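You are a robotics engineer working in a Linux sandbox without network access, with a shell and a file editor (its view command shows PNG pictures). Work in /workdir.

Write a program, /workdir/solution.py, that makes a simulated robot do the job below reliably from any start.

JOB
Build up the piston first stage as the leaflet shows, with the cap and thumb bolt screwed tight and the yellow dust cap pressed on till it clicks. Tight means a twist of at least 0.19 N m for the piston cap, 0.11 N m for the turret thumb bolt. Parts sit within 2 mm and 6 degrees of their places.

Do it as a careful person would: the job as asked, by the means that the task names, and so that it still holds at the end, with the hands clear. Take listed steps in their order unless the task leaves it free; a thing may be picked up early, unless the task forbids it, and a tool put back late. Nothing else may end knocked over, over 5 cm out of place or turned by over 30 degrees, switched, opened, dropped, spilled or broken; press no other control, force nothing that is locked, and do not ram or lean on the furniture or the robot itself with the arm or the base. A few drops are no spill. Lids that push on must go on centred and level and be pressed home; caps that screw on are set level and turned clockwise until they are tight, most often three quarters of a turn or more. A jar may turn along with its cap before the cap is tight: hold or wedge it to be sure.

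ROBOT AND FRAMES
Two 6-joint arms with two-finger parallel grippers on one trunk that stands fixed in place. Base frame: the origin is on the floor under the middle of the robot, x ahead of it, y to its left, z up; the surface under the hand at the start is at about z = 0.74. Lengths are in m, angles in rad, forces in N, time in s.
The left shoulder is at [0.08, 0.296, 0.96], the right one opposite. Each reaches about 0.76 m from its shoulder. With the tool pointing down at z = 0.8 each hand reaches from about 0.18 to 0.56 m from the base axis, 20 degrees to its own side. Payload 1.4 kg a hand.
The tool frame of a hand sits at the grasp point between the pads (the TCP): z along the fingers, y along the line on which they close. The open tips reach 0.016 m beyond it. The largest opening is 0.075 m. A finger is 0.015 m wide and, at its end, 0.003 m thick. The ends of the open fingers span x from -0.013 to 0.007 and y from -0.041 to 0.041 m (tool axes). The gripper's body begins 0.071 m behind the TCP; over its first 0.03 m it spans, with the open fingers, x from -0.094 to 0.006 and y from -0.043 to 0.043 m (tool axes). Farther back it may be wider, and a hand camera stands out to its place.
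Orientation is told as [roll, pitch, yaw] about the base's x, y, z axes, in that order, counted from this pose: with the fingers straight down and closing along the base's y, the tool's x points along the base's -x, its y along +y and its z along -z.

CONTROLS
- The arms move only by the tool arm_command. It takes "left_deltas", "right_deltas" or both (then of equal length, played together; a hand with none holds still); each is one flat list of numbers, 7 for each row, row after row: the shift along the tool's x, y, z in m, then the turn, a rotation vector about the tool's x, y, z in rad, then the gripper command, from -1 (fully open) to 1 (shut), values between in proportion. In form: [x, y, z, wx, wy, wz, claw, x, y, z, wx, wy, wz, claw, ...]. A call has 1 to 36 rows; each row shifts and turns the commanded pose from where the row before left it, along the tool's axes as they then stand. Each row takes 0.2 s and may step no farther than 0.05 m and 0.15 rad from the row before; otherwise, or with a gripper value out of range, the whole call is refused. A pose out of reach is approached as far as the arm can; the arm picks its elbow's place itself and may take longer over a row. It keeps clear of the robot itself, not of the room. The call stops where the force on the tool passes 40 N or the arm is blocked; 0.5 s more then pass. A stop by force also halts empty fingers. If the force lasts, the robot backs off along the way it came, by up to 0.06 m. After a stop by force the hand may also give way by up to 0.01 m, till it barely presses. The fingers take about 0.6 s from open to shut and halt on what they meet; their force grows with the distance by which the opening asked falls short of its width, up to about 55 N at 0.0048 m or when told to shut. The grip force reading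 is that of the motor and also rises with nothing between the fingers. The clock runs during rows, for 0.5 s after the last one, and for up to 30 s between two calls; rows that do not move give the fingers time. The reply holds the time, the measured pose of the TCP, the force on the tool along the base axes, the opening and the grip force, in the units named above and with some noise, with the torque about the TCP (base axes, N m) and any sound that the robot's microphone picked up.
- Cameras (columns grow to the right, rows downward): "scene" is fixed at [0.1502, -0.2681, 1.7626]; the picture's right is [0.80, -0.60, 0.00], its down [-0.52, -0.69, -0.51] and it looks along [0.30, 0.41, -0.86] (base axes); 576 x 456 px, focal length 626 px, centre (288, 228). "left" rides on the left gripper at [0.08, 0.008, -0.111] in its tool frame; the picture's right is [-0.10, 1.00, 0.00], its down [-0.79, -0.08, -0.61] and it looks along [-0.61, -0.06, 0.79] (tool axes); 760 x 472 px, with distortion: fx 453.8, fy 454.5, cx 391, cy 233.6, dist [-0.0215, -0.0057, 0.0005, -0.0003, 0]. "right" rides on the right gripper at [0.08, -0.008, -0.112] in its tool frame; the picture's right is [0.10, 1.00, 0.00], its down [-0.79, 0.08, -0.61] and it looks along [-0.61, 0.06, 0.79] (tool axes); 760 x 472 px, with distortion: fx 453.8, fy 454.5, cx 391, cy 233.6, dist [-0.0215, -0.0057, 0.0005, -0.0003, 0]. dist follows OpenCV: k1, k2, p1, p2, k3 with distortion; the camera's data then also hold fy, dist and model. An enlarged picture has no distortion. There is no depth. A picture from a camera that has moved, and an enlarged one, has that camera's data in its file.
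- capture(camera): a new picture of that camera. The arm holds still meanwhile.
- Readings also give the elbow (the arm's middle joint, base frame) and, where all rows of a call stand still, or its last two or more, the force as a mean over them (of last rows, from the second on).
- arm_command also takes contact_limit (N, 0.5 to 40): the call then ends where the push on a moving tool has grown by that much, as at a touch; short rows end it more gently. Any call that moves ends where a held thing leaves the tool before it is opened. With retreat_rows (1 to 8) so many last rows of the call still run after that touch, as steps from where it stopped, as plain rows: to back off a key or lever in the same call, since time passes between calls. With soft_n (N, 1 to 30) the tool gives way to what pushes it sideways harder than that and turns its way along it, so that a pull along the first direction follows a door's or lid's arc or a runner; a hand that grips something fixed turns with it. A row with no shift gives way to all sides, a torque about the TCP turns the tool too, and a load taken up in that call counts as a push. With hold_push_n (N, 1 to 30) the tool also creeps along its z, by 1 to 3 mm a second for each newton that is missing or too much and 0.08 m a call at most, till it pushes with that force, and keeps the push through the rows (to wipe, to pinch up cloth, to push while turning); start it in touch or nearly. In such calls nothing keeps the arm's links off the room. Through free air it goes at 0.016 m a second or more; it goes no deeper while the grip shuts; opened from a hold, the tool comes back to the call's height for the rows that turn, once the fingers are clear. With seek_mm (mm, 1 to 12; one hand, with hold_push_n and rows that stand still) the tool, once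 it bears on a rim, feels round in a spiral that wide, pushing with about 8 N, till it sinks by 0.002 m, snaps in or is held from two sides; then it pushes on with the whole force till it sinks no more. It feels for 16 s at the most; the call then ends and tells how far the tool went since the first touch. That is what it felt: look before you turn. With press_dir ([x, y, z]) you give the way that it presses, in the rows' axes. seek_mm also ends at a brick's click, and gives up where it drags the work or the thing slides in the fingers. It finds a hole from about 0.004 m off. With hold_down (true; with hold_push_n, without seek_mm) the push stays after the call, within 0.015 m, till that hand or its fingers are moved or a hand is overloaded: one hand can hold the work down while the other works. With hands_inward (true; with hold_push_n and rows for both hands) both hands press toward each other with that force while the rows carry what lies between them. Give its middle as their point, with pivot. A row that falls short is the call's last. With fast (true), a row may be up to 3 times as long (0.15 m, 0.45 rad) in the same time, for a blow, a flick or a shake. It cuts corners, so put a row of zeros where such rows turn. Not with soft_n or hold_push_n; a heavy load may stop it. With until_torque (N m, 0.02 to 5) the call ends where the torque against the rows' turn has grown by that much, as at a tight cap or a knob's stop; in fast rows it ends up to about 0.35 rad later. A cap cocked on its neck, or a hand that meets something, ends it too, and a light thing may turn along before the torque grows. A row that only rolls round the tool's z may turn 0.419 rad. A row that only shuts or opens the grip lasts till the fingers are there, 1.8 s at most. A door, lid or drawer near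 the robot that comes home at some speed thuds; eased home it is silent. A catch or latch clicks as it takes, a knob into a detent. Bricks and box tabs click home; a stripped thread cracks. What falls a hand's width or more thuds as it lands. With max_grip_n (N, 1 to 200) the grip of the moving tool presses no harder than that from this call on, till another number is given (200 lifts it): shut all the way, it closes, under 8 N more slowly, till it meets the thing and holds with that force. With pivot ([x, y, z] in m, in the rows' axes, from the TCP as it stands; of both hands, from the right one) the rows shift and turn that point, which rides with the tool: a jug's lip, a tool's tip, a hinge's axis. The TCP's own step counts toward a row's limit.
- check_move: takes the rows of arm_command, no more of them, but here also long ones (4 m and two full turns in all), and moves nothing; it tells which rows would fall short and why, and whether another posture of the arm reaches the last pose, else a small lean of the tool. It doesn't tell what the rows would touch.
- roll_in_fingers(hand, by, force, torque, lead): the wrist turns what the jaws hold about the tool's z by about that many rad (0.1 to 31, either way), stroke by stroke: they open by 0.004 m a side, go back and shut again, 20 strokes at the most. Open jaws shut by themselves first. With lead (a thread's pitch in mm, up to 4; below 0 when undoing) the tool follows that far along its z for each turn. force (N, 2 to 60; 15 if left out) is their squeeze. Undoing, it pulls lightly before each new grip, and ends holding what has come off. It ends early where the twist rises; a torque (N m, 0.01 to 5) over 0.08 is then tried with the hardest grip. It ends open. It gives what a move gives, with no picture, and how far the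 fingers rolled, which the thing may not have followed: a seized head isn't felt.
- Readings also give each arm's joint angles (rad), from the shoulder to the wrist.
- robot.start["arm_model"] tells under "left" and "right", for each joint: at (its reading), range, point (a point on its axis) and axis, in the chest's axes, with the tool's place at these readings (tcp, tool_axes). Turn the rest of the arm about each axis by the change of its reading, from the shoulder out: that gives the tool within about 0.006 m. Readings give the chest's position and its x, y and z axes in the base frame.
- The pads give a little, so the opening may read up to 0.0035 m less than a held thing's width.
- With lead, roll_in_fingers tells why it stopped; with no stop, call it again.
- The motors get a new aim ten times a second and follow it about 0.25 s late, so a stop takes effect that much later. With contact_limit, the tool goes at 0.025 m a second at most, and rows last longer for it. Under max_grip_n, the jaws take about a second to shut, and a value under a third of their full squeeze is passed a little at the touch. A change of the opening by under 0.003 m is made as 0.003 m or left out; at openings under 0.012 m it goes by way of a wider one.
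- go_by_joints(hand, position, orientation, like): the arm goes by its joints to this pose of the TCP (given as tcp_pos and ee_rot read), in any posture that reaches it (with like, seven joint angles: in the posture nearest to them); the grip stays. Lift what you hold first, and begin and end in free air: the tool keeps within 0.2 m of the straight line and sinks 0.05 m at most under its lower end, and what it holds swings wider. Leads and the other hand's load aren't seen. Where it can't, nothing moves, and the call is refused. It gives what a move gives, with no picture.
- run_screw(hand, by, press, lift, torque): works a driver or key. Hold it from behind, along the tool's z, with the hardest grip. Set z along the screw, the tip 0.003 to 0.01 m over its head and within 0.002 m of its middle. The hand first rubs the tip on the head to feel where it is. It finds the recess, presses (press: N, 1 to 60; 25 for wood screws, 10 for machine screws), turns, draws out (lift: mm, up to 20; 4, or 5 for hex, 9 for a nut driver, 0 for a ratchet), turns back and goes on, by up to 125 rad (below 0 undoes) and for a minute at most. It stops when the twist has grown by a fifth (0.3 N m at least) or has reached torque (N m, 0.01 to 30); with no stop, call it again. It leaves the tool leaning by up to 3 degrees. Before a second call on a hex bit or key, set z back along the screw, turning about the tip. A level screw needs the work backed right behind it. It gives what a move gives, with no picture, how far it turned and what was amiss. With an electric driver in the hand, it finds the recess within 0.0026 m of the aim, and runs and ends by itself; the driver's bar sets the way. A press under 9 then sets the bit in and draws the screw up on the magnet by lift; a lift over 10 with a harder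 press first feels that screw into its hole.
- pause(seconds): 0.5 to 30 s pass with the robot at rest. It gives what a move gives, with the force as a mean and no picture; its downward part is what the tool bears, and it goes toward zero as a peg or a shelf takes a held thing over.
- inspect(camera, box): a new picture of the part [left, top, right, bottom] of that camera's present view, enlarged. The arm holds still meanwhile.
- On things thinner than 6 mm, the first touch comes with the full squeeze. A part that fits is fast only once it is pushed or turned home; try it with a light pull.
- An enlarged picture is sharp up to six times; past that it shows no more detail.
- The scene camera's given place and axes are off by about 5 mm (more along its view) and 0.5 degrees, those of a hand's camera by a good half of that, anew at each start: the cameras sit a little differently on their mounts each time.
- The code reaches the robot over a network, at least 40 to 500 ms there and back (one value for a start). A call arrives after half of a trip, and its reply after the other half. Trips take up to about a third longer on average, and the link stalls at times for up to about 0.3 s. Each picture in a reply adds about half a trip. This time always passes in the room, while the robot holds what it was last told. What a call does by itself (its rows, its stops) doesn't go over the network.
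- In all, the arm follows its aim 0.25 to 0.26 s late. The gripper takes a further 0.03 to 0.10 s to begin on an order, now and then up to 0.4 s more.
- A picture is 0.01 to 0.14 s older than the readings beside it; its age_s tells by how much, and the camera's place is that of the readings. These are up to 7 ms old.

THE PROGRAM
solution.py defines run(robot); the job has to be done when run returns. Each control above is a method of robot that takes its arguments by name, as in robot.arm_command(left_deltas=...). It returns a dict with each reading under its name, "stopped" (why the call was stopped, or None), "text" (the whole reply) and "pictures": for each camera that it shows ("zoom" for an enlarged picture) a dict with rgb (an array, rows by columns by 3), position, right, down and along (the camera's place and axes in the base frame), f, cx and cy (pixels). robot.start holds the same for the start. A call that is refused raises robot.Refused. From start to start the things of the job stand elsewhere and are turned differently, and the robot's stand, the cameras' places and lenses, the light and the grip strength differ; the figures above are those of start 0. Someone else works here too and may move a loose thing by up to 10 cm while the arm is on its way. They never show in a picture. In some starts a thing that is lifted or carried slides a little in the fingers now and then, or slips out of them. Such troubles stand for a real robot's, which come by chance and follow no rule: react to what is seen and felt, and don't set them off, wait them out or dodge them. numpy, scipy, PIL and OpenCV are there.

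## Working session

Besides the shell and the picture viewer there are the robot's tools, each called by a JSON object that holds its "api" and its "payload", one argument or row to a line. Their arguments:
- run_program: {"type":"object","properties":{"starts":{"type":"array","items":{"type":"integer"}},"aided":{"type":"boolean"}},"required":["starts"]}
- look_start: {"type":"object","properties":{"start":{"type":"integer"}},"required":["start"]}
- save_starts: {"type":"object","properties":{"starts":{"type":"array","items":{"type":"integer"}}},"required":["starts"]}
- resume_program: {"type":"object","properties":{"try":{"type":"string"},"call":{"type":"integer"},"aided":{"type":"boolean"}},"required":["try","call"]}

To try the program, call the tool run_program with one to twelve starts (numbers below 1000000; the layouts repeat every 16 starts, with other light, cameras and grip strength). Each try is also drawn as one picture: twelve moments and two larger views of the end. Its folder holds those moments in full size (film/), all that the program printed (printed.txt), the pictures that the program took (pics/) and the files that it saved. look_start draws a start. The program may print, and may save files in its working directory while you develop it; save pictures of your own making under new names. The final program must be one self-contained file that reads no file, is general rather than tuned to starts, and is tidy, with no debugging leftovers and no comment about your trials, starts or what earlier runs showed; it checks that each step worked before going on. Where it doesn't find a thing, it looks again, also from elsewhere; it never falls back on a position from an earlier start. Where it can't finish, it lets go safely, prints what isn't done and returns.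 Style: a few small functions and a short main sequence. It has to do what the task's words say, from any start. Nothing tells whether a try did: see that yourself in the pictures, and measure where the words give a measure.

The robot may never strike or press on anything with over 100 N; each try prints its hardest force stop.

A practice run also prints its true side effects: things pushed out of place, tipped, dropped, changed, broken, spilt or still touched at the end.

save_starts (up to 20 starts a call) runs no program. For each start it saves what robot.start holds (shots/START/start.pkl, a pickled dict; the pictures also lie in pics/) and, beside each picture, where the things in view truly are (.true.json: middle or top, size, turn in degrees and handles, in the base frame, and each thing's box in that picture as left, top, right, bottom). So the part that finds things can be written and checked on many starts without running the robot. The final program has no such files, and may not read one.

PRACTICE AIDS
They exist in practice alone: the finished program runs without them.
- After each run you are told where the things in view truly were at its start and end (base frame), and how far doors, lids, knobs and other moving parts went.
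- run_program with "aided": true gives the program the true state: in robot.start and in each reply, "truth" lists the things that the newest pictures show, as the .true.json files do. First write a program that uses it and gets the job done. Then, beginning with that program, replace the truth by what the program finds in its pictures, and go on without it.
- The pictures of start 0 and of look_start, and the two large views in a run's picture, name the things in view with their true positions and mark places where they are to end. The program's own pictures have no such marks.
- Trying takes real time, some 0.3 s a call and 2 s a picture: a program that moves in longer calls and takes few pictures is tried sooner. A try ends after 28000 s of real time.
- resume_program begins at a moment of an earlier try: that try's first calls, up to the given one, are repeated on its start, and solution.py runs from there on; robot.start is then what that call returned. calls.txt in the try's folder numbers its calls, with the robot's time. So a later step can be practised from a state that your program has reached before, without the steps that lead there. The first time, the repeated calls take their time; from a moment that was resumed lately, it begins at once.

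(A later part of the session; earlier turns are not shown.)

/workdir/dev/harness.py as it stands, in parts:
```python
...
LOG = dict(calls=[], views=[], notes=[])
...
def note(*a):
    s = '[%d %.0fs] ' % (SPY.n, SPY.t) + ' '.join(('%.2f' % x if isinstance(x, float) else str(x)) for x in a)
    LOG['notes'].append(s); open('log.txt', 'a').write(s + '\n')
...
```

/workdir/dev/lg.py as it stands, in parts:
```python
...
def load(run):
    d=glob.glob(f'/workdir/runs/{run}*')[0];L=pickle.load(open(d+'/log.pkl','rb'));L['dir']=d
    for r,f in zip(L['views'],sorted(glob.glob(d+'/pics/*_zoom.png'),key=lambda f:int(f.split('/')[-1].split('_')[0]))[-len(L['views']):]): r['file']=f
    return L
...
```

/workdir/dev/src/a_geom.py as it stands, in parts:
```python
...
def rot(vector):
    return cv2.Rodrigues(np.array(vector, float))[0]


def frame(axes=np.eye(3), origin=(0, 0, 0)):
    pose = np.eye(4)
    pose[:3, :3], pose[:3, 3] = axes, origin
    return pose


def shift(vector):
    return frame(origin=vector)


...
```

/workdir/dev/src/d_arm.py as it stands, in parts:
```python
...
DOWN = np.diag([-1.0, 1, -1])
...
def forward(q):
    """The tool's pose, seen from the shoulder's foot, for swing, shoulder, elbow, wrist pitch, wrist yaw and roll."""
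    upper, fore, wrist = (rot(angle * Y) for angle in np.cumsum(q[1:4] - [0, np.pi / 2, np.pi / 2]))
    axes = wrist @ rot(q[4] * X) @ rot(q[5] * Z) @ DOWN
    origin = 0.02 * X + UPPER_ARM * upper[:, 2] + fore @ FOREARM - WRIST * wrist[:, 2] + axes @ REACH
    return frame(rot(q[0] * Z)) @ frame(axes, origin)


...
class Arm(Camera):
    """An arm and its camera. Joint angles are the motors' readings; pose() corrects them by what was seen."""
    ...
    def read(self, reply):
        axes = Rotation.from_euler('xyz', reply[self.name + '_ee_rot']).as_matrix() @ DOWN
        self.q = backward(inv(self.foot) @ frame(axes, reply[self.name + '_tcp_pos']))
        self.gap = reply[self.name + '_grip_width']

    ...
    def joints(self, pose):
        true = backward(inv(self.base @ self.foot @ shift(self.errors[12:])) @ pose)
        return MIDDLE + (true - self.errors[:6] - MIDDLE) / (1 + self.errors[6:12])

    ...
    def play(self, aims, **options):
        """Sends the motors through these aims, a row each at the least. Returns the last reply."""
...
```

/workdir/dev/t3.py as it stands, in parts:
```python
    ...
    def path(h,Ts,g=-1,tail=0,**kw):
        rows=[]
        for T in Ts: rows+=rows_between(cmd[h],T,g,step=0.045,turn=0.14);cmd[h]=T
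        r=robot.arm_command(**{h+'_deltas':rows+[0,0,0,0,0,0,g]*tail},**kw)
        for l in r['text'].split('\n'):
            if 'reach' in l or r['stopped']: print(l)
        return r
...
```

```bash
cd /workdir; cat dev/src/c_vision.py dev/src/d_arm.py
```

```text
# ---------------------------------------------------------------- pictures

def camera_pose(picture):
    axes = Rotation.from_matrix(np.c_[picture['right'], picture['down'], picture['along']]).as_matrix()
    return frame(axes, picture['position'])


class View:
    """An enlarged picture, the pose of its camera and the hands that may hide something in it."""

    def __init__(self, picture, pose, hands):
        self.rgb, self.pose, self.hands = picture['rgb'], pose, hands
        self.focal, self.centre = picture['f'], np.array([picture['cx'], picture['cy']]) - 0.5
        self.size = np.array(self.rgb.shape[1::-1])
        smooth = cv2.GaussianBlur(16 * np.sqrt(self.rgb.astype(np.float32) + 8), (0, 0), 1.1)
        self.slopes = [cv2.Sobel(smooth, cv2.CV_32F, k, 1 - k, scale=1 / 8) for k in (1, 0)]
        self.maps = {}

    def pixels(self, points):
        local = apply(inv(self.pose), points)
        return self.centre + self.focal * local[..., :2] / np.maximum(local[..., 2:], 0.01)

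    def scale(self, point):
        """Pixels per metre at a point."""
        return self.focal / max(apply(inv(self.pose), point)[2], 0.05)

    def sees(self, points, things):
        pixels = self.pixels(points)
        seen = ((pixels > 3) & (pixels < self.size - 4)).all(-1)
        rays = unit(self.pose[:3, 3] - points)
        steps = np.linspace(0.7, 15, 56) ** 2 * MM
        steps = steps[steps < norm(self.pose[:3, 3] - points.mean(0)) - 0.04, None]
        for thing in [*things, *self.hands]:
            if thing.distance(points.mean(0) + rays.mean(0) * steps).min() < np.ptp(points, axis=0).max():
                seen[seen] = thing.distance(points[seen, None] + rays[seen, None] * steps).min(1) > -0.1 * MM
        return seen

    def outline(self, things, others=(), spacing=6):
        """The visible outline of things: place, direction and weight of its points."""
        rows = []
        for thing in things:
            local = thing.solid.outline(apply(inv(thing.pose), self.pose[:3, 3]),
                                        spacing / self.scale(thing.pose[:3, 3]))
            local = local[local[:, 6] > 0]
            rows.append(np.c_[apply(thing.pose, local[:, :3]), local[:, 3:6] @ thing.pose[:3, :3].T, local[:, 6]])
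        rows = np.vstack(rows)
        return rows[self.sees(rows[:, :3], [*things, *others])]

    def normals(self, points, directions):
        pixels = self.pixels(points)
        return pixels, unit(self.pixels(points + 1e-4 * directions) - pixels)[:, ::-1] * [1, -1]

    def nearest_edges(self, pixels, normals, width):
        """For each pixel, how far along its normal the likeliest edge lies, and how likely that is."""
        steps = np.arange(-int(3 * width) - 2, int(3 * width) + 3)
        where = (pixels[:, None] + steps[:, None] * normals[:, None]).astype(np.float32)
        gx, gy = (cv2.remap(slope, where, None, cv2.INTER_LINEAR) for slope in self.slopes)
        nx, ny = normals.T[:, :, None, None]
        across, along = norm(gx * nx + gy * ny, axis=2), norm(gx * ny - gy * nx, axis=2)
        a, b, c = across[:, :-2], across[:, 1:-1], across[:, 2:]
        power = np.maximum(b - 2 * along[:, 1:-1] - 0.6, 0) * (b >= a) * (b > c)
        offset = steps[1:-1] + 0.5 * (a - c) / np.minimum(a - 2 * b + c, -1e-6) * (power > 0)
        likely = power / (power + 2) * np.exp(-0.5 * (offset / width) ** 2)
        best = np.arange(len(pixels)), likely.argmax(1)
        return offset[best], likely[best]

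    def edge_maps(self, cell):
        """Edge strength in eight directions, over cells of that many pixels."""
        if cell not in self.maps:
            gx, gy = self.slopes
            xx, xy, yy = (gx * gx).sum(2), (gx * gy).sum(2), (gy * gy).sum(2)
            power = np.maximum(np.sqrt(np.hypot(xx - yy, 2 * xy)) - 0.8, 0)
            angle = np.arctan2(2 * xy, xx - yy)
            maps = []
            for k in range(8):
                edges = power / (power + 2) * np.maximum(np.cos(angle - k * np.pi / 4), 0) ** 3
                edges = cv2.dilate(edges.astype(np.float32), np.ones((cell | 1, cell | 1), np.uint8))
                edges = cv2.resize(edges, None, fx=1 / cell, fy=1 / cell, interpolation=cv2.INTER_AREA)
                maps.append(np.pad(edges - 0.5 * cv2.blur(edges, (9, 9)), 1))
            self.maps[cell] = np.array(maps)
        return self.maps[cell]


def move(things, motion):
    for thing in things:
        thing.pose = motion @ thing.pose


def search(view, things, others, reach, level=False):
    """The shift, across the view or else level, that best lays the things' outline on edges, and its score."""
    rows = view.outline(things, others)
    rows = rows[::1 + len(rows) // 160]
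    if len(rows) < 10:
        return frame(), 0
    scale = view.scale(things[0].pose[:3, 3])
    cell = int(np.clip(reach * scale / 20, 2, 12))
    maps, steps = view.edge_maps(cell), np.arange(-reach, reach, cell / scale)
    shifts = np.stack(np.meshgrid(steps, steps), -1).reshape(-1, 2) @ (frame() if level else view.pose)[:3, :2].T
    _, normals = view.normals(rows[:, :3], rows[:, 3:6])
    layer = np.round(np.arctan2(normals[:, 1], normals[:, 0]) * 8 / np.pi).astype(int) % 8
    cells = (view.pixels(rows[:, :3] + shifts[:, None]) + 0.5) / cell + 1
    cells = np.clip(cells, 0, np.array(maps.shape[:0:-1]) - 1).astype(int)
    scores = maps[layer, cells[..., 1], cells[..., 0]] @ rows[:, 6] / rows[:, 6].sum()
    return shift(shifts[scores.argmax()]), scores.max()


def fit(views, things, others, slack, width=8):
    """The motion, within about slack (3 shifts, 3 turns), that lays the things' outline on the views' edges.

    Also gives the share of the outline that then lies on an edge.
    """
    centre, slack, state = things[0].pose[:3, 3], np.array(slack), np.zeros(6)
    motion, score = frame(), 0
    for k, width in enumerate(np.r_[np.geomspace(width, 1.2, 8), 1.2]):
        if k % 4 == 0 and k < 8:
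            moved = [Thing(thing.solid, motion @ thing.pose) for thing in things]
            outlines, origin = [view.outline(moved, others) for view in views], inv(motion)
        normal, target, found, total = np.diag(slack ** -2.0), -state / slack ** 2, 0, 0
        for view, rows in zip(views, outlines):
            if len(rows) < 10:
                continue
            points = apply(motion @ origin, rows[:, :3])
            pixels, normals = view.normals(points, rows[:, 3:6] @ (motion @ origin)[:3, :3].T)
            offset, likely = view.nearest_edges(pixels, normals, width)
            slope = np.stack([((view.pixels(points + 1e-5 * axis) - pixels) * normals).sum(1) * 1e5
                              for axis in (X, Y, Z)], 1)
            slope = np.c_[slope, np.cross(points - centre - state[:3], slope)]
            weight = likely * rows[:, 6] / (2 * width) ** 2
            normal, target = normal + slope.T @ (weight[:, None] * slope), target + slope.T @ (weight * offset)
            found, total = found + likely @ rows[:, 6], total + rows[:, 6].sum()
        state += np.linalg.solve(normal, target)
        motion, score = shift(state[:3]) @ turn(state[3:], centre), found / max(total, 15)
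    return motion, score


def register(view, things, others, reach, tilt):
    """Corrects the view's camera pose by things whose places are known."""
    view.pose = inv(search(view, things, others, reach)[0]) @ view.pose
    for width in (np.clip(reach * view.scale(things[0].pose[:3, 3]) / 5, 5, 20), 4):
        motion, score = fit([view], things, others, [reach] * 3 + [tilt] * 3, width)
        view.pose = inv(motion) @ view.pose
    return score


# ---------------------------------------------------------------- arms

DOWN = np.diag([-1.0, 1, -1])
OPEN = 0.075
UPPER_ARM, FOREARM, WRIST, REACH = 0.264, np.array([0.245, 0, 0.06]), 0.074, np.array([0.044, 0, 0.1663])
LIMITS = np.array([[-2.0, -1.4, 0.7, -1.52, -1.45, -1.98], [2.0, 2.0, 2.95, 1.52, 1.45, 1.98]])
FRICTION = np.array([[-3, -16, -12, -11, -13, -10], [3, 20, 12, 14, 13, 10]]) * 0.001
MIDDLE = np.array([0, 0.5, 1.4, 1.0, 0, 0])
MODEL_SLACK = np.array([0.05] * 6 + [0.015] * 6 + [0.012, 0.012, 0.005])


def forward(q):
    """The tool's pose, seen from the shoulder's foot, for swing, shoulder, elbow, wrist pitch, wrist yaw and roll."""
    upper, fore, wrist = (rot(angle * Y) for angle in np.cumsum(q[1:4] - [0, np.pi / 2, np.pi / 2]))
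    axes = wrist @ rot(q[4] * X) @ rot(q[5] * Z) @ DOWN
    origin = 0.02 * X + UPPER_ARM * upper[:, 2] + fore @ FOREARM - WRIST * wrist[:, 2] + axes @ REACH
    return frame(rot(q[0] * Z)) @ frame(axes, origin)


def backward(pose):
    """The joint angles for a pose; not-a-number beyond the arm's length."""
    x, y, z = pose[:3, 3] - pose[:3, :3] @ REACH
    heading = np.arctan2(y, x)
    axes = rot(-heading * Z) @ pose[:3, :3] @ DOWN
    pitch = np.arctan2(axes[0, 2], axes[2, 2])
    out, up, length = np.hypot(x, y) - 0.02 + WRIST * np.sin(pitch), z + WRIST * np.cos(pitch), norm(FOREARM)
    cosine = (out ** 2 + up ** 2 - UPPER_ARM ** 2 - length ** 2) / (2 * UPPER_ARM * length)
    bend = np.arccos(cosine) if abs(cosine) < 1 else np.nan
    shoulder = np.arctan2(out, up) - np.arctan2(length * np.sin(bend), UPPER_ARM + length * cosine)
    elbow = bend + np.arctan2(FOREARM[2], FOREARM[0])
    return np.array([heading, shoulder, elbow, pitch + np.pi - shoulder - elbow,
                     np.arcsin(np.clip(-axes[1, 2], -1, 1)), np.arctan2(axes[1, 0], axes[1, 1])])


def rows_between(a, b, length, angle):
    """In how many steps of that length and angle the tool gets from one pose to another."""
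    return max(norm(b[:3, 3] - a[:3, 3]) / length, norm(rotvec(inv(a) @ b)) / angle)


class Camera:
    def __init__(self, robot, name):
        self.robot, self.name, self.lens = robot, name, robot.start['pictures'][name]
        self.mount = camera_pose(self.lens)

    def camera(self):
        return self.mount

    def picture(self, point, span):
        """An enlarged picture that shows about span metres round a point."""
        size = np.array(self.lens['rgb'].shape[1::-1])
        x, y, depth = apply(inv(self.camera()), point)
        zoom = np.clip(size[1] * depth / (self.lens['f'] * span), 1.02, 6)
        half = size / zoom / 2
        middle = [self.lens['cx'], self.lens['cy']] + self.lens['f'] * np.array([x, y]) / max(depth, 0.01)
        middle = np.clip(middle, half + 1, size - half - 1)
        box = np.r_[middle - half, middle + half].tolist()
        return self.robot.inspect(camera=self.name, box=box)['pictures']['zoom']


class Arm(Camera):
    """An arm and its camera. Joint angles are the motors' readings; pose() corrects them by what was seen."""

    def __init__(self, robot, name, side):
        super().__init__(robot, name)
        self.side, self.foot = side, shift([0.06, 0.3 * side, 0.96])
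        self.base, self.errors, self.sightings = frame(), np.zeros(15), []
        self.read(robot.start)
        self.mount = inv(self.pose()) @ self.mount
        self.aim, self.asked, self.lags = self.q, OPEN, FRICTION.copy()
        self.load = None

    def read(self, reply):
        axes = Rotation.from_euler('xyz', reply[self.name + '_ee_rot']).as_matrix() @ DOWN
        self.q = backward(inv(self.foot) @ frame(axes, reply[self.name + '_tcp_pos']))
        self.gap = reply[self.name + '_grip_width']

    def pose(self, q=None, errors=None):
        q, errors = self.q if q is None else q, self.errors if errors is None else errors
        return self.base @ self.foot @ shift(errors[12:]) @ forward(q + errors[:6] + errors[6:12] * (q - MIDDLE))

    def joints(self, pose):
        true = backward(inv(self.base @ self.foot @ shift(self.errors[12:])) @ pose)
        return MIDDLE + (true - self.errors[:6] - MIDDLE) / (1 + self.errors[6:12])

    def camera(self):
        return self.pose() @ self.mount

    def hand(self):
        return Thing(Gripper(self.gap), self.pose())

    def learn(self, camera, point):
        """Refits the arm's errors, given where its camera truly was while it looked at a point."""
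        tool = camera @ inv(self.mount)
        self.sightings = [old for old in self.sightings if np.abs(old[0] - self.q).max() > 0.15]
        self.sightings.append((self.q, tool, point))

        def misses(errors):
            wrong = [(self.pose(q, errors) @ inv(tool), point) for q, tool, point in self.sightings]
            return np.concatenate([np.r_[(apply(w, point) - point) / MM, rotvec(w) / 0.006] for w, point in wrong]
                                  + [errors / MODEL_SLACK])

        self.errors = least_squares(misses, self.errors, x_scale=MODEL_SLACK, max_nfev=5).x

    def play(self, aims, **options):
        """Sends the motors through these aims, a row each at the least. Returns the last reply."""
        rows, ends, claw = [], [], 1 - 2 * self.asked / OPEN
        for start, end in zip([self.aim, *aims], aims):
            count = 1 + int(rows_between(forward(start), forward(end), 0.044, 0.135))
            steps = np.linspace(start, end, count + 1)
            for a, b in zip(steps, steps[1:]):
                step = inv(forward(a)) @ forward(b)
                rows.append([*step[:3, 3], *rotvec(step), claw])
                ends.append(b)
        for first in range(0, len(rows), 36):
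            reply = self.robot.arm_command(**{self.name + '_deltas': np.ravel(rows[first:first + 36]).tolist()},
                                           **options)
            self.read(reply)
            self.aim = ends[first:first + 36][-1]
            if reply['stopped']:
                self.aim = self.q
                break
        return reply

    def follow(self, path, free=True, **options):
        """Follows joint angles. A joint trails its aim by a lag that depends on its direction; the aims lead by it."""
        aims, last, lag, way = [], self.q, self.aim - self.q, np.full(6, -1)
        for q in path:
            moves = np.abs(q - last) > 0.0004
            way = np.where(moves, q > last, way)
            lag, last = np.where(moves, self.lags[way, range(6)], lag), np.where(moves, q, last)
            aims.append(last + lag)
        reply = self.play(aims, **options)
        if free and not reply['stopped']:
            lag = np.clip(self.aim - self.q, FRICTION[way, range(6)] - 0.02, FRICTION[way, range(6)] + 0.02)
            self.lags[way, range(6)] = np.where(way >= 0, lag, self.lags[way, range(6)])
        return reply

    def line(self, goal, step):
        """The joint angles along a straight line to a pose."""
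        start = self.pose()
        count = 1 + int(rows_between(start, goal, step, 0.08))
        motion, angle = goal[:3, 3] - start[:3, 3], rotvec(inv(start) @ goal)
        path = [self.joints(shift(share * motion) @ start @ turn(share * angle))
                for share in np.linspace(0, 1, count + 1)[1:]]
        if not (margin(np.array(path)) > -0.03).all():
            raise Trouble(f'the {self.name} arm cannot reach there')
        return path

    def slide(self, goal, step=0.012, within=0.003):
        """Goes straight to a pose in free air, and takes up what it is then still short of it."""
        for _ in range(5):
            self.follow(self.line(goal, step))
            if rows_between(self.pose(), goal, within, 0.01 + 5 * within) < 1:
                break

    def grip(self, gap, force=None):
        self.asked = np.clip(gap, 0, OPEN)
        self.play([self.aim], **({'max_grip_n': force} if force else {}))


def margin(q):
    """How far joint angles are from the nearest limit."""
    return np.nan_to_num(np.minimum(q - LIMITS[0], LIMITS[1] - q).min(-1), nan=-1)
```

```bash
cd /workdir; cat dev/src/e_cell.py dev/harness.py dev/build.sh dev/e1.py dev/lib.py dev/lg.py dev/draw.py
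```

```text
# ---------------------------------------------------------------- the work place

class Cell:
    """The robot, and what is known about the things round it."""

    def __init__(self, robot):
        self.scene, self.arms = Camera(robot, 'scene'), [Arm(robot, 'left', 1), Arm(robot, 'right', -1)]
        self.platform = Thing(Block((-400, -440, 0), (160, 440, 864)), frame())
        self.stack, self.loose = list(BODY), {}

    def set_origin(self, point):
        """Puts the site frame's origin at this point of the frame used so far."""
        back = shift(-np.array(point))
        self.scene.mount, self.platform.pose = back @ self.scene.mount, back @ self.platform.pose
        for arm in self.arms:
            arm.base = back @ arm.base

    def other(self, arm):
        return self.arms[arm is self.arms[0]]

    def look(self, eye, point, span):
        picture = eye.picture(np.array(point), span)
        return View(picture, eye.camera(), [arm.hand() for arm in self.arms])

    def things(self, but=None):
        return [*self.stack, *FIXTURES, *(thing for name, thing in self.loose.items() if name != but)]

    def room(self, arm, poses, gap, but=None, load=None):
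        """For each pose of the hand, the distance to the nearest obstacle."""
        probes = Gripper(gap).probes()
        if load:
            rim = np.insert(load.solid.corners, 1, 0, axis=1)
            points = apply(load.pose, np.vstack([rim @ rot(k * np.pi / 4 * Z) for k in range(8)]))
            probes = np.vstack([probes, np.c_[points, np.zeros(len(points))]])
        points = np.array([apply(pose, probes[:, :3]) for pose in poses])
        near = [thing.distance(points) for thing in (*self.things(but), BOARD, TABLE)]
        near += [LEAFLET.distance(points), self.platform.distance(points) - 0.01,
                 self.other(arm).hand().distance(points) - 0.03]
        return (np.min(near, axis=0) - probes[:, 3]).min(1)


def strain(arm, pose):
    """A cost that grows toward the joints' limits."""
    spare = margin(arm.joints(pose))
    return np.exp(-spare / 0.1) if spare > 0 else np.inf


def travel(cell, arm, goal):
    """Takes the hand to a pose by its joints, as low as the obstacles allow."""
    ends, routes = np.array([arm.q, arm.joints(goal)]), []
    for height in (-1, 0.06, 0.1, 0.14, 0.18, 0.22, 0.27, 0.33):
        lifts = [max(height - arm.pose(q)[2, 3], 0) / norm(forward(q)[:2, 3]) for q in ends]
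        over = np.clip(ends + np.outer(lifts, [0, -1, 0, 1, 0, 0]), *LIMITS)
        corners = [ends[0], *over, ends[1]]
        path = np.vstack([np.linspace(a, b, 2 + int(rows_between(forward(a), forward(b), 0.03, 0.11)))[1:]
                          for a, b in zip(corners, corners[1:]) if np.abs(a - b).max() > 0] or [ends[1]])
        fine = np.vstack([path, (path[1:] + path[:-1]) / 2])
        room = cell.room(arm, [arm.pose(q) for q in fine], arm.gap, load=arm.load)
        routes.append((np.exp(-room / 0.006).sum() + 0.01 * len(path), room.min(), path))
    _, room, path = min(routes, key=lambda route: route[0])
    if room < -0.003:
        raise Trouble(f'no free way for the {arm.name} arm')
    reply = arm.follow([*path[:-1], (path[-1] * 3 + path[max(len(path) - 2, 0)]) / 4, path[-1]])
    if reply['stopped']:
        raise Trouble(f'the {arm.name} arm was stopped: {reply["stopped"]}')


def parking(arm):
    return arm.pose(np.array([0.75 * arm.side, -0.25, 1.75, 1.35, 0, 0]))


def vantage(cell, arm, point, distance, heading, pitch):
    """A free pose whose camera looks at a point, with the hand about so turned from the arm's line and so pitched."""
    ray = unit(np.array([-0.45, 0, 0.89]))
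    bearing = np.arctan2(*(point - (arm.base @ arm.foot)[:3, 3])[1::-1])
    poses, costs = [], []
    for yaw in np.arange(-1.6, 1.61, 0.2):
        for tilt in np.arange(-0.2, 1.11, 0.16):
            for scale in (0.85, 1, 1.2):
                axes = rot((bearing + yaw) * Z) @ rot(-tilt * Y) @ DOWN
                pose = frame(axes, point - axes @ (scale * distance * ray + arm.mount[:3, 3]))
                cost = strain(arm, pose) + (yaw - heading) ** 2 + 2 * (tilt - pitch) ** 2 + 4 * (scale - 1) ** 2
                poses.append(pose)
                costs.append(cost)
    best = np.argsort(costs)[:80]
    costs = np.array(costs)[best] + np.exp((0.03 - cell.room(arm, [poses[k] for k in best], OPEN)) / 0.01)
    return poses[best[costs.argmin()]]


def sight(cell, arm, view, others=(), reach=0.008, tilt=0.012):
    """Registers a hand camera's view on the body and lets the arm learn from it. Tells whether that worked."""
    before = view.pose
    score = register(view, cell.stack, others, reach, tilt)
    if score < 0.3:
        view.pose = before
        return False
    arm.learn(view.pose, 0.08 * Z)
    return True


def calibrate(cell, arm):
    """Finds where the camera sits on the hand, and how the arm's readings differ from its true poses."""
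    middle, seen = 0.05 * Z, 0
    for heading, pitch in ((0, 0.5), (-0.8, 0.2), (-0.4, 0.9), (0.5, 0.1), (0.9, 0.7), (0, 0.2), (0.4, 0.6)):
        travel(cell, arm, vantage(cell, arm, middle, 0.27 if seen else 0.33, heading * arm.side, pitch))
        if not seen:
            view = cell.look(arm, arm.pose()[:3, 3], 0.07)
            fingers, view.hands = [arm.hand()], []
            view.pose = inv(search(view, fingers, [], 0.012)[0]) @ view.pose
            motion, score = fit([view], fingers, [], [0.004] * 3 + [0.005] * 3, 10)
            if score < 0.35:
                continue
            arm.mount = inv(motion @ arm.pose()) @ view.pose
        view = cell.look(arm, middle, 0.16 if seen else 0.22)
        seen += sight(cell, arm, view, [], *((0.02, 0.04) if seen else (0.055, 0.08)))
        if seen == 5:
            break
    if seen < 3:
        raise Trouble(f'the {arm.name} camera did not find the body')
    travel(cell, arm, parking(arm))


def set_up(robot):
    """Clears the view, finds the body and calibrates both arms on it."""
    cell = Cell(robot)
    cell.set_origin((0.455, 0, 0.751))
    for arm in cell.arms:
        arm.follow(np.linspace(arm.q, arm.joints(parking(arm)), 10)[1:])
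    view = cell.look(cell.scene, (0, 0, 0), 1)
    cell.set_origin(search(view, [*BODY, BOARD], [], 0.16, level=True)[0][:3, 3])
    view = cell.look(cell.scene, 0.04 * Z, 0.2)
    cell.set_origin(search(view, BODY, [], 0.03, level=True)[0][:3, 3])
    view.pose = cell.scene.mount
    register(view, BODY, [], 0.005, 0.008)
    cell.scene.mount = view.pose
    for arm in cell.arms:
        calibrate(cell, arm)
    return cell




# ================================================================ dev harness
import pickle, time, traceback, os
cv2.setNumThreads(1)
np.set_printoptions(precision=2, suppress=True, linewidth=200)
LOG = dict(calls=[], views=[], notes=[])
class Spy:
    def __init__(self, robot):
        self.robot, self.start, self.Refused, self.n, self.last = robot, robot.start, robot.Refused, 0, robot.start
        self.t = 0; self.truth = {t['name']: t for t in robot.start.get('truth', [])}
        LOG['truth0'] = dict(self.truth); LOG['lens'] = {k: {a: b for a, b in p.items() if a != 'rgb'} for k, p in robot.start['pictures'].items()}
    def __getattr__(self, name):
        def call(**kw):
            t = time.time(); r = getattr(self.robot, name)(**kw); self.n += 1; self.last = r; self.t = r.get('time_s', self.t)
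            for x in r.get('truth', []) or []: self.truth[x['name']] = x
            LOG['calls'].append(dict(n=self.n, name=name, kw=kw, real=time.time() - t, reply={k: v for k, v in r.items() if k != 'pictures'}))
            return r
        return call
SPY = None
def note(*a):
    s = '[%d %.0fs] ' % (SPY.n, SPY.t) + ' '.join(('%.2f' % x if isinstance(x, float) else str(x)) for x in a)
    LOG['notes'].append(s); open('log.txt', 'a').write(s + '\n')
_look = Cell.look
def _spy_look(self, eye, point, span):
    v = _look(self, eye, point, span)
    v.rec = dict(n=SPY.n, eye=eye.name, pose0=v.pose.copy(), hands=[(h.solid.gap, h.pose) for h in v.hands], q=getattr(eye, 'q', None), aim=getattr(eye, 'aim', None),
                 point=np.array(point), span=span, pic={k: x for k, x in SPY.last['pictures']['zoom'].items() if k != 'rgb'}, fits=[], mount=eye.mount, base=self.arms[0].base)
    LOG['views'].append(v.rec); return v
Cell.look = _spy_look
def _name(solid):
    for k, s in SHAPES.items():
        if s is solid: return k
    if solid is PLATE.solid: return 'plate'
    return ('hand', solid.gap) if isinstance(solid, Gripper) else '?'
_fit = fit
def fit(views, things, others, slack, width=8):
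    m, sc = _fit(views, things, others, slack, width)
    for v in views:
        if hasattr(v, 'rec'):
            v.rec['fits'].append(dict(cam=v.pose.copy(), things=[(_name(t.solid), m @ t.pose) for t in things], others=[(_name(t.solid), t.pose) for t in others], score=sc))
    return m, sc
_real_run = globals().get('run')
def run(robot):
    global SPY
    SPY = Spy(robot); t = time.time()
    try:
        (globals().get('experiment') or _real_run)(SPY)
    except Exception:
        note(traceback.format_exc()); print('EXC', traceback.format_exc()[-150:])
    finally:
        note('real', time.time() - t, 'cpu', time.process_time())
        pickle.dump(LOG, open('log.pkl', 'wb'))
#!/bin/bash
# build.sh [experiment.py]: sources + harness (+ experiment); build.sh final: sources only
cd /workdir
if [ "$1" = final ]; then cat dev/src/[a-y]_*.py > solution.py; else cat dev/src/[a-y]_*.py dev/harness.py $1 > solution.py; fi
python3 -m py_compile solution.py && wc -l solution.py; rm -rf __pycache__
def experiment(robot):
    note('files', os.path.exists('/workdir/NOTES.md'), os.getcwd(), os.cpu_count())
    cell = set_up(robot)
    B = np.array(robot.truth['first stage job board']['centre']) + [.025, 0, 0]; B[2] = .751
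    LOG['B'] = B; LOG['errors'] = [a.errors for a in cell.arms]
    note('origin err', (inv(cell.arms[0].base)[:3, 3] - B) * 1000)
    for a in cell.arms: note(a.name, a.errors * 1000, len(a.sightings))
    LOG['marks'] = [robot.n]
    cell.look(cell.scene, (-.05, 0, 0), 1)
    NM = ['valve seat', 'spring shim', 'main spring', 'piston', 'swivel washer', 'port turret', 'piston cap', 'turret thumb bolt', 'inlet dust cap']
    for a in cell.arms:
        for p in ((-.15, .08), (-.13, .3), (.05, .3), (.07, .1)):
            p = np.array([p[0], p[1] * a.side, 0])
            travel(cell, a, vantage(cell, a, p, 0.36, 0, 0.1))
            cell.look(a, p, 1)
        travel(cell, a, parking(a))
    LOG['marks'].append(robot.n)
    for n in NM:
        if n in robot.truth: cell.look(cell.scene, np.array(robot.truth[n]['centre']) - B, 0.1); LOG['views'][-1]['tag'] = n
    LOG['marks'].append(robot.n); LOG['truth1'] = dict(robot.truth)
    a = cell.arms[int(B[1] < 0.0)]
    bearing = np.arctan2(*(-(a.base @ a.foot)[:3, 3])[1::-1])
    T0 = frame(rot((bearing + .2) * Z) @ rot(-0.55 * Y) @ DOWN, (0, 0, .125))
    travel(cell, a, shift(0.02 * Z) @ T0); a.slide(T0)
    rng = np.random.default_rng(0); LOG['fine'] = []
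    def step(T, tag, stp=0.012):
        a.follow(a.line(T, stp)); LOG['fine'].append((robot.n, tag, T, a.pose(), a.joints(T), a.q, a.aim, a.lags.copy()))
    for k in range(8):
        T = shift(rng.normal(size=3) * (.0015 if k % 2 else .0006)) @ T0 @ turn(rng.normal(size=3) * .003)
        for i in range(3): step(T, ('fine', k, i))
        v = cell.look(a, 0.07 * Z, 0.07); register(v, cell.stack, [], .008, .012)
        if k % 2:
            step(shift(-.01 * Z) @ T, ('down', k, 0), 0.003)
            v = cell.look(a, 0.07 * Z, 0.07); register(v, cell.stack, [], .008, .012)
            step(shift(.01 * Z) @ T, ('up', k, 0))
        if k % 4 == 2:
            a.read(robot.pause(seconds=6))
            v = cell.look(a, 0.07 * Z, 0.07); register(v, cell.stack, [], .008, .012)
# dev helper: loads the source pieces into this namespace
import os;os.environ["OMP_NUM_THREADS"]=os.environ["OPENBLAS_NUM_THREADS"]="1"
import glob,pickle,sys,os,time,json
for _f in sorted(glob.glob('/workdir/dev/src/[a-y]_*.py')): exec(compile(open(_f).read(),_f,'exec'))
np.set_printoptions(precision=2,suppress=True,linewidth=200)
exec(open('/workdir/dev/draw.py').read())
NAMES = {'valve seat': 'seat', 'spring shim': 'shim', 'main spring': 'spring', 'piston': 'piston', 'swivel washer': 'washer', 'port turret': 'turret', 'piston cap': 'cap', 'turret thumb bolt': 'bolt', 'inlet dust cap': 'dust', 'first stage body': 'body'}
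cv2.setNumThreads(1)
import sys;sys.path.insert(0,'/workdir/dev')
from lib import *
def load(run):
    d=glob.glob(f'/workdir/runs/{run}*')[0];L=pickle.load(open(d+'/log.pkl','rb'));L['dir']=d
    for r,f in zip(L['views'],sorted(glob.glob(d+'/pics/*_zoom.png'),key=lambda f:int(f.split('/')[-1].split('_')[0]))[-len(L['views']):]): r['file']=f
    return L
def solid(n):
    if isinstance(n,tuple): return Gripper(n[1])
    return PLATE.solid if n=='plate' else SHAPES.get(n)
def things(lst): return [Thing(solid(n),p) for n,p in lst if solid(n) is not None]
def view(L,r,pose=None):
    pic=dict(r['pic']);pic['rgb']=cv2.imread(r['file'])[...,::-1].copy()
    return View(pic,r['pose0'] if pose is None else pose,[Thing(Gripper(g),p) for g,p in r['hands']])
def shown(L,r,scale=1):
    """picture with the last fit of each group drawn"""
    v=view(L,r);im=(255*(v.rgb/255.)**.75).astype(np.uint8);last={}
    for f in r['fits']: last[str(f['things'][0][0])]=f
    txt='%d %s'%(r['n'],r['eye'])
    for k,f in last.items():
        v.pose=f['cam'];g=things(f['things']);hs=v.hands
        if 'hand' in k: v.hands=[]
        if not g: continue
        rows=v.outline(g,things(f['others']));v.hands=hs;txt+=' %s:%.2f'%(k[:7],f['score'])
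        if len(rows)<2: continue
        uv,n=v.normals(rows[:,:3],rows[:,3:6]);_,ok=v.nearest_edges(uv,n,1.2)
        for (a,b),o in zip(uv,ok): cv2.circle(im,(int(a*16),int(b*16)),18,(0,255,0) if o>.25 else (255,0,255),-1,cv2.LINE_AA,4)
    return label(upright(v,im),txt)
def show(L,ns=None,cols=3,size=(608,378)):
    sheet([shown(L,r) for r in L['views'] if ns is None or r['n'] in ns],cols,size=size)
if __name__=='__main__':
    L=load(sys.argv[1]);a,b=int(sys.argv[2]),int(sys.argv[3]);cols=int(sys.argv[4]) if len(sys.argv)>4 else 3
    show(L,range(a,b+1),cols,(1824//cols,1134//cols))
def draw(view, groups, others=(), scale=1, gamma=0.75):
    im = cv2.resize((255*(view.rgb/255.)**gamma).astype(np.uint8), None, fx=scale, fy=scale, interpolation=cv2.INTER_CUBIC)
    allt=[t for g in groups for t in g]
    for g in groups:
        rows = view.outline(g, [t for t in allt if t not in g]+list(others))
        if len(rows)<2: continue
        uv, n = view.normals(rows[:,:3], rows[:,3:6]); _, ok = view.nearest_edges(uv, n, 1.2)
        for (u, v), o in zip((uv + .5) * scale - .5, ok):
            cv2.circle(im, (int(u * 16), int(v * 16)), 14, (0, 255, 0) if o > .25 else (255, 0, 255), -1, cv2.LINE_AA, 4)
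    return im
def upright(view, im): return np.ascontiguousarray(im[::-1, ::-1]) if view.pose[2,1]>0 else im
def crop(v,g,others=(),W=420,H=380,text=''):
    rows=v.outline(g,others)
    uv=v.pixels(rows[:,:3]) if len(rows)>2 else v.pixels(g[0].pose[:3,3]+np.eye(3)*.02)
    c=(uv.min(0)+uv.max(0))/2;k=min(W/(np.ptp(uv[:,0])+30),H/(np.ptp(uv[:,1])+30),3)
    im=upright(v,cv2.getRectSubPix(draw(v,[g],others,k),(W,H),tuple(map(float,c*k))))
    return label(im,text)
def label(im,text):
    for c,t in(((0,0,0),3),((255,255,0),1)): cv2.putText(im,text,(4,16),0,.5,c,t,cv2.LINE_AA)
    return im
def sheet(ims,cols,name='/workdir/m.png',size=None):
    ims=list(ims);size=size or ims[0].shape[1::-1]
    ims=[cv2.resize(i,size,interpolation=cv2.INTER_AREA) for i in ims]
    while len(ims)%cols: ims.append(ims[0]*0)
    cv2.imwrite(name,np.vstack([np.hstack(ims[i:i+cols]) for i in range(0,len(ims),cols)])[...,::-1])
def rectify(v,origin,u,w,ru,rw,k=8,gamma=.7):
    """picture on the plane origin + a*u + b*w, a in ru, b in rw (mm), with a 5 mm grid"""
    a=np.arange(ru[0],ru[1],1/k);b=np.arange(rw[1],rw[0],-1/k)
    P=np.array(origin)+MM*(a[None,:,None]*np.array(u)+b[:,None,None]*np.array(w))
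    im=cv2.remap((255*(v.rgb/255.)**gamma).astype(np.uint8),v.pixels(P).astype(np.float32),None,cv2.INTER_CUBIC)
    for x in range(ru[0]//5*5,ru[1],5):
        for y in range(rw[0]//5*5,rw[1],5):
            p=(int(round((x-ru[0])*k)),int(round((rw[1]-y)*k)));cv2.drawMarker(im,p,(255,0,0),0,7 if x%10==0 and y%10==0 else 3)
            if y==rw[0]//5*5+5 and x%10==0: cv2.putText(im,str(x),(p[0]-10,p[1]+18),0,.45,(255,0,0))
            if x==ru[0]//5*5+5 and y%10==0: cv2.putText(im,str(y),(p[0]-34,p[1]+4),0,.45,(255,0,0))
    return im
```

```bash
cd /workdir; ls start0/pics shots/0 shots/0/pics runs/010_start0 | head -60; python3 -c "
import json
d=json.load(open('shots/0/pics/000_scene.true.json'))
for t in (d if isinstance(d,list) else d.get('things',d)): print(t)
"
```

```text
runs/010_start0:
calls.txt
film
film.png
log.pkl
log.txt
pics
printed.txt
solution.py

shots/0:
pics
start.pkl

shots/0/pics:
000_left.json
000_left.png
000_left.true.json
000_right.json
000_right.png
000_right.true.json
000_scene.json
000_scene.png
000_scene.true.json

start0/pics:
000_left.json
000_left.png
000_right.json
000_right.png
000_scene.json
000_scene.png
{'name': 'valve seat', 'centre': [0.357, 0.113, 0.748], 'size': [0.012, 0.012, 0.016], 'yaw': 148.0, 'tilt': 0, 'foot_top_z': [0.74, 0.756], 'box': [253, 301, 260, 311]}
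{'name': 'spring shim', 'centre': [0.435, 0.26, 0.761], 'size': [0.029, 0.029, 0.003], 'yaw': -90.0, 'tilt': 0, 'foot_top_z': [0.76, 0.763], 'box': [237, 215, 253, 229]}
{'name': 'main spring', 'centre': [0.624, 0.32, 0.765], 'size': [0.028, 0.028, 0.028], 'yaw': 59.0, 'tilt': 0, 'foot_top_z': [0.751, 0.779], 'box': [299, 142, 313, 161]}
{'name': 'piston', 'centre': [0.446, 0.173, 0.773], 'size': [0.033, 0.033, 0.045], 'yaw': 70.0, 'tilt': 0, 'foot_top_z': [0.751, 0.796], 'box': [267, 235, 286, 257]}
{'name': 'swivel washer', 'centre': [0.43, -0.055, 0.761], 'size': [0.034, 0.034, 0.003], 'yaw': -90.0, 'tilt': 0, 'foot_top_z': [0.76, 0.763], 'box': [340, 344, 360, 364]}
{'name': 'port turret', 'centre': [0.39, 0.049, 0.762], 'size': [0.038, 0.038, 0.022], 'yaw': -77.0, 'tilt': 0, 'foot_top_z': [0.751, 0.773], 'box': [282, 307, 305, 333]}
{'name': 'piston cap', 'centre': [0.45, 0.341, 0.772], 'size': [0.043, 0.043, 0.082], 'yaw': 9.0, 'tilt': 90, 'foot_top_z': [0.751, 0.794], 'box': [205, 170, 245, 207]}
{'name': 'turret thumb bolt', 'centre': [0.633, 0.242, 0.763], 'size': [0.026, 0.026, 0.025], 'yaw': -47.0, 'tilt': 0, 'foot_top_z': [0.751, 0.776], 'box': [328, 167, 341, 181]}
{'name': 'inlet dust cap', 'centre': [0.61, -0.133, 0.761], 'size': [0.029, 0.029, 0.02], 'yaw': 71.0, 'tilt': 0, 'foot_top_z': [0.751, 0.771], 'box': [452, 319, 471, 339]}
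{'name': 'first stage body', 'centre': [0.53, 0.07, 0.794], 'size': [0.13, 0.1, 0.086], 'yaw': -90.0, 'tilt': 0, 'foot_top_z': [0.751, 0.837], 'box': [305, 226, 394, 311]}
{'name': 'first stage job board', 'centre': [0.505, 0.07, 0.755], 'size': [0.56, 0.28, 0.031], 'yaw': -90.0, 'tilt': 0, 'foot_top_z': [0.74, 0.771], 'box': [189, 142, 507, 456]}
{'name': 'red hose', 'centre': [0.652, -0.473, 0.744], 'corners': [[0.585, -0.454, 0.743], [0.587, -0.491, 0.743], [0.733, -0.505, 0.747], [0.733, -0.441, 0.747]], 'top_z': 0.747}
{'name': 'blue hose', 'centre': [0.652, -0.355, 0.744], 'corners': [[0.597, -0.327, 0.743], [0.592, -0.378, 0.743], [0.733, -0.387, 0.747], [0.733, -0.323, 0.747]], 'top_z': 0.747, 'box': [537, 391, 576, 456]}
```

View /workdir/start0/pics/000_scene.png

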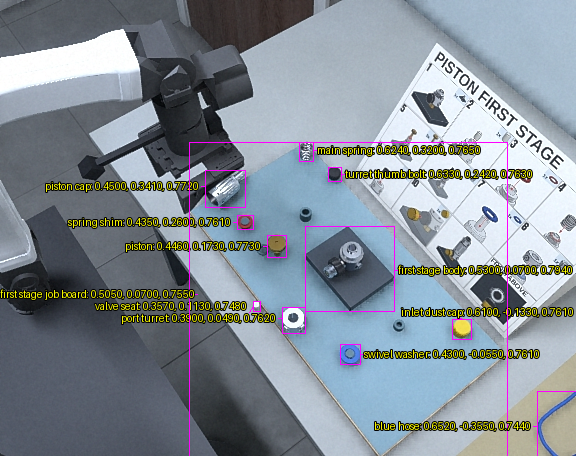

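```bash
cd /workdir; cat > dev/e2.py <<'EOF'
def experiment(robot):
    a = Arm(robot, 'left', 1); rng = np.random.default_rng(0); R = LOG['R'] = []
    for pi, (p, yaw, pitch) in enumerate((((.46, 0.05, .93), -.4, .5), ((.38, .1, .91), 0.2, .1))):
        T = frame(rot(yaw * Z) @ rot(-pitch * Y) @ DOWN, p); q0 = a.joints(T)
        up = a.joints(shift(.015 * Z) @ T) - q0; note(q0, up * 1000)
        D = np.array([.02, .05, .04, .04, .04, .04]) * np.where([0, 1, 1, 1, 0, 0], np.sign(up), 1)
        a.play([q0 + D])
        for N in (1, 3, 7):
            for k in range(7):
                A = q0 + rng.normal(size=6) * .003
                a.play([A + D, A + D] + list(np.linspace(A + D, A, N + 1)[1:]))
                R.append((pi, N, k, A, a.q, 'app'))
                if k == 5:
                    for j in range(2):
                        a.read(robot.pause(seconds=2)); R.append((pi, N, k, A, a.q, 'wait'))
                if k == 6:
                    for j in range(8):
                        A = A - D * .06; a.play([A]); R.append((pi, N, k, A, a.q, 'stair'))
EOF
dev/build.sh dev/e2.py
```

```text
743 solution.py
```

{"api": "run_program", "payload": {
  "starts": [0,5]
}}

```text
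start 0: the program ran to its end; ended at 153 s after 104 calls; force stops 0; side effects: none; picture: runs/011_start0/film.png
truly, at the start (base frame, m): valve seat middle [0.357, 0.113, 0.748], turned 148.0 degrees; spring shim middle [0.435, 0.26, 0.761], turned -90.0 degrees; main spring middle [0.624, 0.32, 0.765], turned 59.0 degrees; piston middle [0.446, 0.173, 0.773], turned 70.0 degrees; swivel washer middle [0.43, -0.055, 0.761], turned -90.0 degrees; port turret middle [0.39, 0.049, 0.762], turned -77.0 degrees; piston cap middle [0.45, 0.341, 0.772], turned 9.0 degrees; turret thumb bolt middle [0.633, 0.242, 0.763], turned -47.0 degrees; inlet dust cap middle [0.61, -0.133, 0.761], turned 71.0 degrees; first stage body middle [0.53, 0.07, 0.794], turned -90.0 degrees; first stage job board middle [0.505, 0.07, 0.755], turned -90.0 degrees; red hose middle [0.652, -0.473, 0.744]; blue hose middle [0.652, -0.355, 0.744]
truly, at the end (base frame, m): valve seat middle [0.357, 0.113, 0.748], turned 148.0 degrees; spring shim middle [0.435, 0.26, 0.761], turned -90.0 degrees; main spring middle [0.624, 0.32, 0.765], turned 59.0 degrees; piston middle [0.446, 0.173, 0.773], turned 70.0 degrees; swivel washer middle [0.43, -0.055, 0.761], turned -90.0 degrees; port turret middle [0.39, 0.049, 0.762], turned -77.0 degrees; piston cap middle [0.45, 0.341, 0.772], turned 9.0 degrees; turret thumb bolt middle [0.633, 0.242, 0.763], turned -47.0 degrees; inlet dust cap middle [0.61, -0.133, 0.761], turned 71.0 degrees; first stage body middle [0.53, 0.07, 0.794], turned -90.0 degrees; first stage job board middle [0.505, 0.07, 0.755], turned -90.0 degrees; first stage leaflet middle [0.766, 0.019, 0.873], turned -92.0 degrees; red hose middle [0.652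, -0.473, 0.744]; blue hose middle [0.652, -0.355, 0.744]

start 5: the program ran to its end; ended at 145 s after 104 calls; force stops 0; side effects: none; picture: runs/011_start5/film.png
truly, at the start (base frame, m): valve seat middle [0.406, 0.307, 0.759], turned -8.0 degrees; spring shim middle [0.335, 0.26, 0.761], turned -90.0 degrees; main spring middle [0.344, 0.159, 0.765], turned 100.0 degrees; piston middle [0.268, 0.326, 0.773], turned 89.0 degrees; swivel washer middle [0.33, -0.055, 0.761], turned -90.0 degrees; port turret middle [0.305, 0.026, 0.762], turned 32.0 degrees; piston cap middle [0.265, 0.165, 0.772], turned 79.0 degrees; turret thumb bolt middle [0.294, -0.194, 0.763], turned 54.0 degrees; inlet dust cap middle [0.485, -0.118, 0.761], turned -43.0 degrees; first stage body middle [0.43, 0.07, 0.794], turned -90.0 degrees; first stage job board middle [0.405, 0.07, 0.755], turned -90.0 degrees; first stage leaflet middle [0.688, 0.145, 0.873], turned -91.0 degrees
truly, at the end (base frame, m): valve seat middle [0.406, 0.307, 0.759], turned -8.0 degrees; spring shim middle [0.335, 0.26, 0.761], turned -90.0 degrees; main spring middle [0.344, 0.159, 0.765], turned 100.0 degrees; piston middle [0.268, 0.326, 0.773], turned 89.0 degrees; swivel washer middle [0.33, -0.055, 0.761], turned -90.0 degrees; port turret middle [0.305, 0.026, 0.762], turned 32.0 degrees; piston cap middle [0.265, 0.165, 0.772], turned 79.0 degrees; turret thumb bolt middle [0.294, -0.194, 0.763], turned 54.0 degrees; inlet dust cap middle [0.485, -0.118, 0.761], turned -43.0 degrees; first stage body middle [0.43, 0.07, 0.794], turned -90.0 degrees; first stage job board middle [0.405, 0.07, 0.755], turned -90.0 degrees; first stage leaflet middle [0.688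, 0.145, 0.873], turned -91.0 degrees
```

```bash
cd /workdir; cat > /tmp/a.py <<'EOF'
import sys;sys.path.insert(0,'/workdir/dev')
from lib import *
np.set_printoptions(precision=1,suppress=True,linewidth=200,formatter={'float':lambda x:'%6.1f'%x})
for s in (0,5):
    L=pickle.load(open(f'/workdir/runs/011_start{s}/log.pkl','rb'));print(L['notes'][:2])
    for pi in (0,1):
        for N in (1,3,7):
            r=[x for x in L['R'] if x[0]==pi and x[1]==N]
            lag=np.array([x[4]-x[3] for x in r if x[5]=='app'])*1000
            e=np.array([forward(x[4])[:3,3]-forward(x[3])[:3,3] for x in r if x[5]=='app'])*1000
            print(s,pi,N,'lag',lag.mean(0),'sd',lag.std(0),'xyz sd',e.std(0))
            if s==0 and N==3:
                for x in r: print('   ',x[5],(x[4]-x[3])*1000)
EOF
python3 /tmp/a.py
```

```text
['[0 0s] [-0.57  0.5   1.43  0.72  0.08  0.15] [  0.    -5.59 -51.34  56.94   0.     0.  ]', '[52 77s] [-0.51  0.48  1.49  1.1   0.07  0.71] [  0.    -7.91 -48.22  56.13   0.     0.  ]']
0 0 1 lag [   5.6  -20.3   -6.7    2.5    8.4    7.2] sd [   1.7    3.4    6.7    5.8    1.7    2.6] xyz sd [   0.9    0.5    1.7]
0 0 3 lag [   4.3  -14.7   -7.5    5.3   11.3    7.6] sd [   1.2    0.9    4.6    3.8    2.1    1.9] xyz sd [   0.3    0.5    1.2]
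    app [   6.1  -16.2    0.4    0.2    7.1    5.9]
    app [   2.9  -15.8  -10.4    6.8   14.2    7.5]
    app [   4.3  -14.4  -14.8   12.9   12.6    8.5]
    app [   5.5  -14.1   -3.0    1.7   12.3    9.8]
    app [   3.3  -14.6   -8.6    5.6   11.7    5.1]
    app [   3.1  -14.0   -8.3    4.8   11.2   10.4]
    wait [   2.6  -14.4   -7.0    3.9   11.4   10.8]
    wait [   2.5  -12.6   -9.4    6.6   11.1   11.1]
    app [   4.6  -13.5   -7.9    4.9   10.1    6.0]
    stair [   3.8  -11.0   -9.7    6.5   13.7    8.9]
    stair [   4.7  -12.1   -9.8    6.8   10.5    5.6]
    stair [   3.2  -15.0   -7.0    6.2   14.4    7.9]
    stair [   4.6  -10.2  -10.0    8.0   13.7   10.7]
    stair [   5.7  -12.9   -5.9    2.7    9.9    6.9]
    stair [   5.2  -11.2  -10.3    6.6   13.5    9.4]
    stair [   4.9  -12.9   -7.0    4.3   10.5    4.4]
    stair [   4.4  -12.6   -5.6    3.7   13.3    6.9]
0 0 7 lag [   5.0  -10.8  -13.4    9.5   10.1   10.1] sd [   1.3    2.4    4.7    3.8    1.9    2.0] xyz sd [   0.4    0.4    0.6]
0 1 1 lag [   3.9  -13.1  -21.2   12.9    9.9   10.6] sd [   1.4    1.3    2.8    2.8    1.9    3.8] xyz sd [   0.4    0.5    0.6]
0 1 3 lag [   4.3   -8.0  -20.4   16.3   12.0    8.4] sd [   0.8    1.4    2.7    2.8    2.2    2.0] xyz sd [   0.3    0.5    0.5]
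    app [   3.8   -8.1  -19.9   14.3   11.4    5.6]
    app [   3.3   -4.8  -24.4   18.3   11.0    5.6]
    app [   5.6   -8.9  -23.7   20.1   15.3    8.4]
    app [   4.2   -7.6  -20.2   18.0   14.3    8.7]
    app [   5.3   -8.3  -20.4   18.1    8.2    9.6]
    app [   4.2   -9.6  -17.8   14.2   13.3    9.8]
    wait [   3.1   -8.6  -18.1   14.9   14.8   10.1]
    wait [   3.4   -7.7  -18.5   15.8   13.5    9.9]
    app [   3.7   -9.0  -16.2   11.5   10.7   11.2]
    stair [   2.8   -4.1  -19.4   13.8    9.0   10.4]
    stair [   2.9   -7.5  -20.5   14.6   12.1   13.8]
    stair [   4.1   -3.0  -23.4   16.9   10.2    9.8]
    stair [   3.5   -8.1  -12.0   10.4   11.2   10.2]
    stair [   4.9   -8.2  -17.2   13.7    5.5    7.5]
    stair [   3.8   -4.8  -16.5   14.0   10.3    6.6]
    stair [   3.7   -8.3  -16.5   13.2   11.2    9.3]
    stair [   3.9  -11.8  -17.8   13.8    7.6    7.6]
0 1 7 lag [   4.1  -10.2  -17.9   15.1   13.0    9.8] sd [   0.9    2.6    1.9    1.4    1.1    1.8] xyz sd [   0.3    0.3    1.1]
['[0 0s] [-0.57  0.5   1.43  0.72  0.08  0.15] [  0.    -5.59 -51.34  56.94   0.     0.  ]', '[52 73s] [-0.51  0.48  1.49  1.1   0.07  0.71] [  0.    -7.91 -48.22  56.13   0.     0.  ]']
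5 0 1 lag [   5.3  -17.4   -5.5    3.4    7.4    5.7] sd [   1.3    1.6    5.5    5.8    2.1    1.7] xyz sd [   0.9    0.5    1.8]
5 0 3 lag [   3.5  -13.5   -8.9    8.5    9.1    8.1] sd [   0.7    2.8    4.3    3.7    1.5    2.4] xyz sd [   0.3    0.4    0.9]
5 0 7 lag [   3.0  -10.3  -12.7   12.7   10.2    9.2] sd [   1.3    1.3    4.1    3.7    2.4    2.3] xyz sd [   0.2    0.4    0.6]
5 1 1 lag [   2.8  -11.9  -20.4   16.0    9.5    9.9] sd [   1.4    2.5    4.3    3.0    1.9    2.3] xyz sd [   0.6    0.4    0.6]
5 1 3 lag [   2.9   -9.3  -20.0   19.3   10.8    7.8] sd [   1.2    2.5    2.8    3.0    3.0    2.0] xyz sd [   0.3    0.2    0.7]
5 1 7 lag [   2.8   -8.4  -21.7   20.3    9.8    6.9] sd [   0.6    2.2    2.1    2.1    2.3    2.1] xyz sd [   0.2    0.3    0.4]
```

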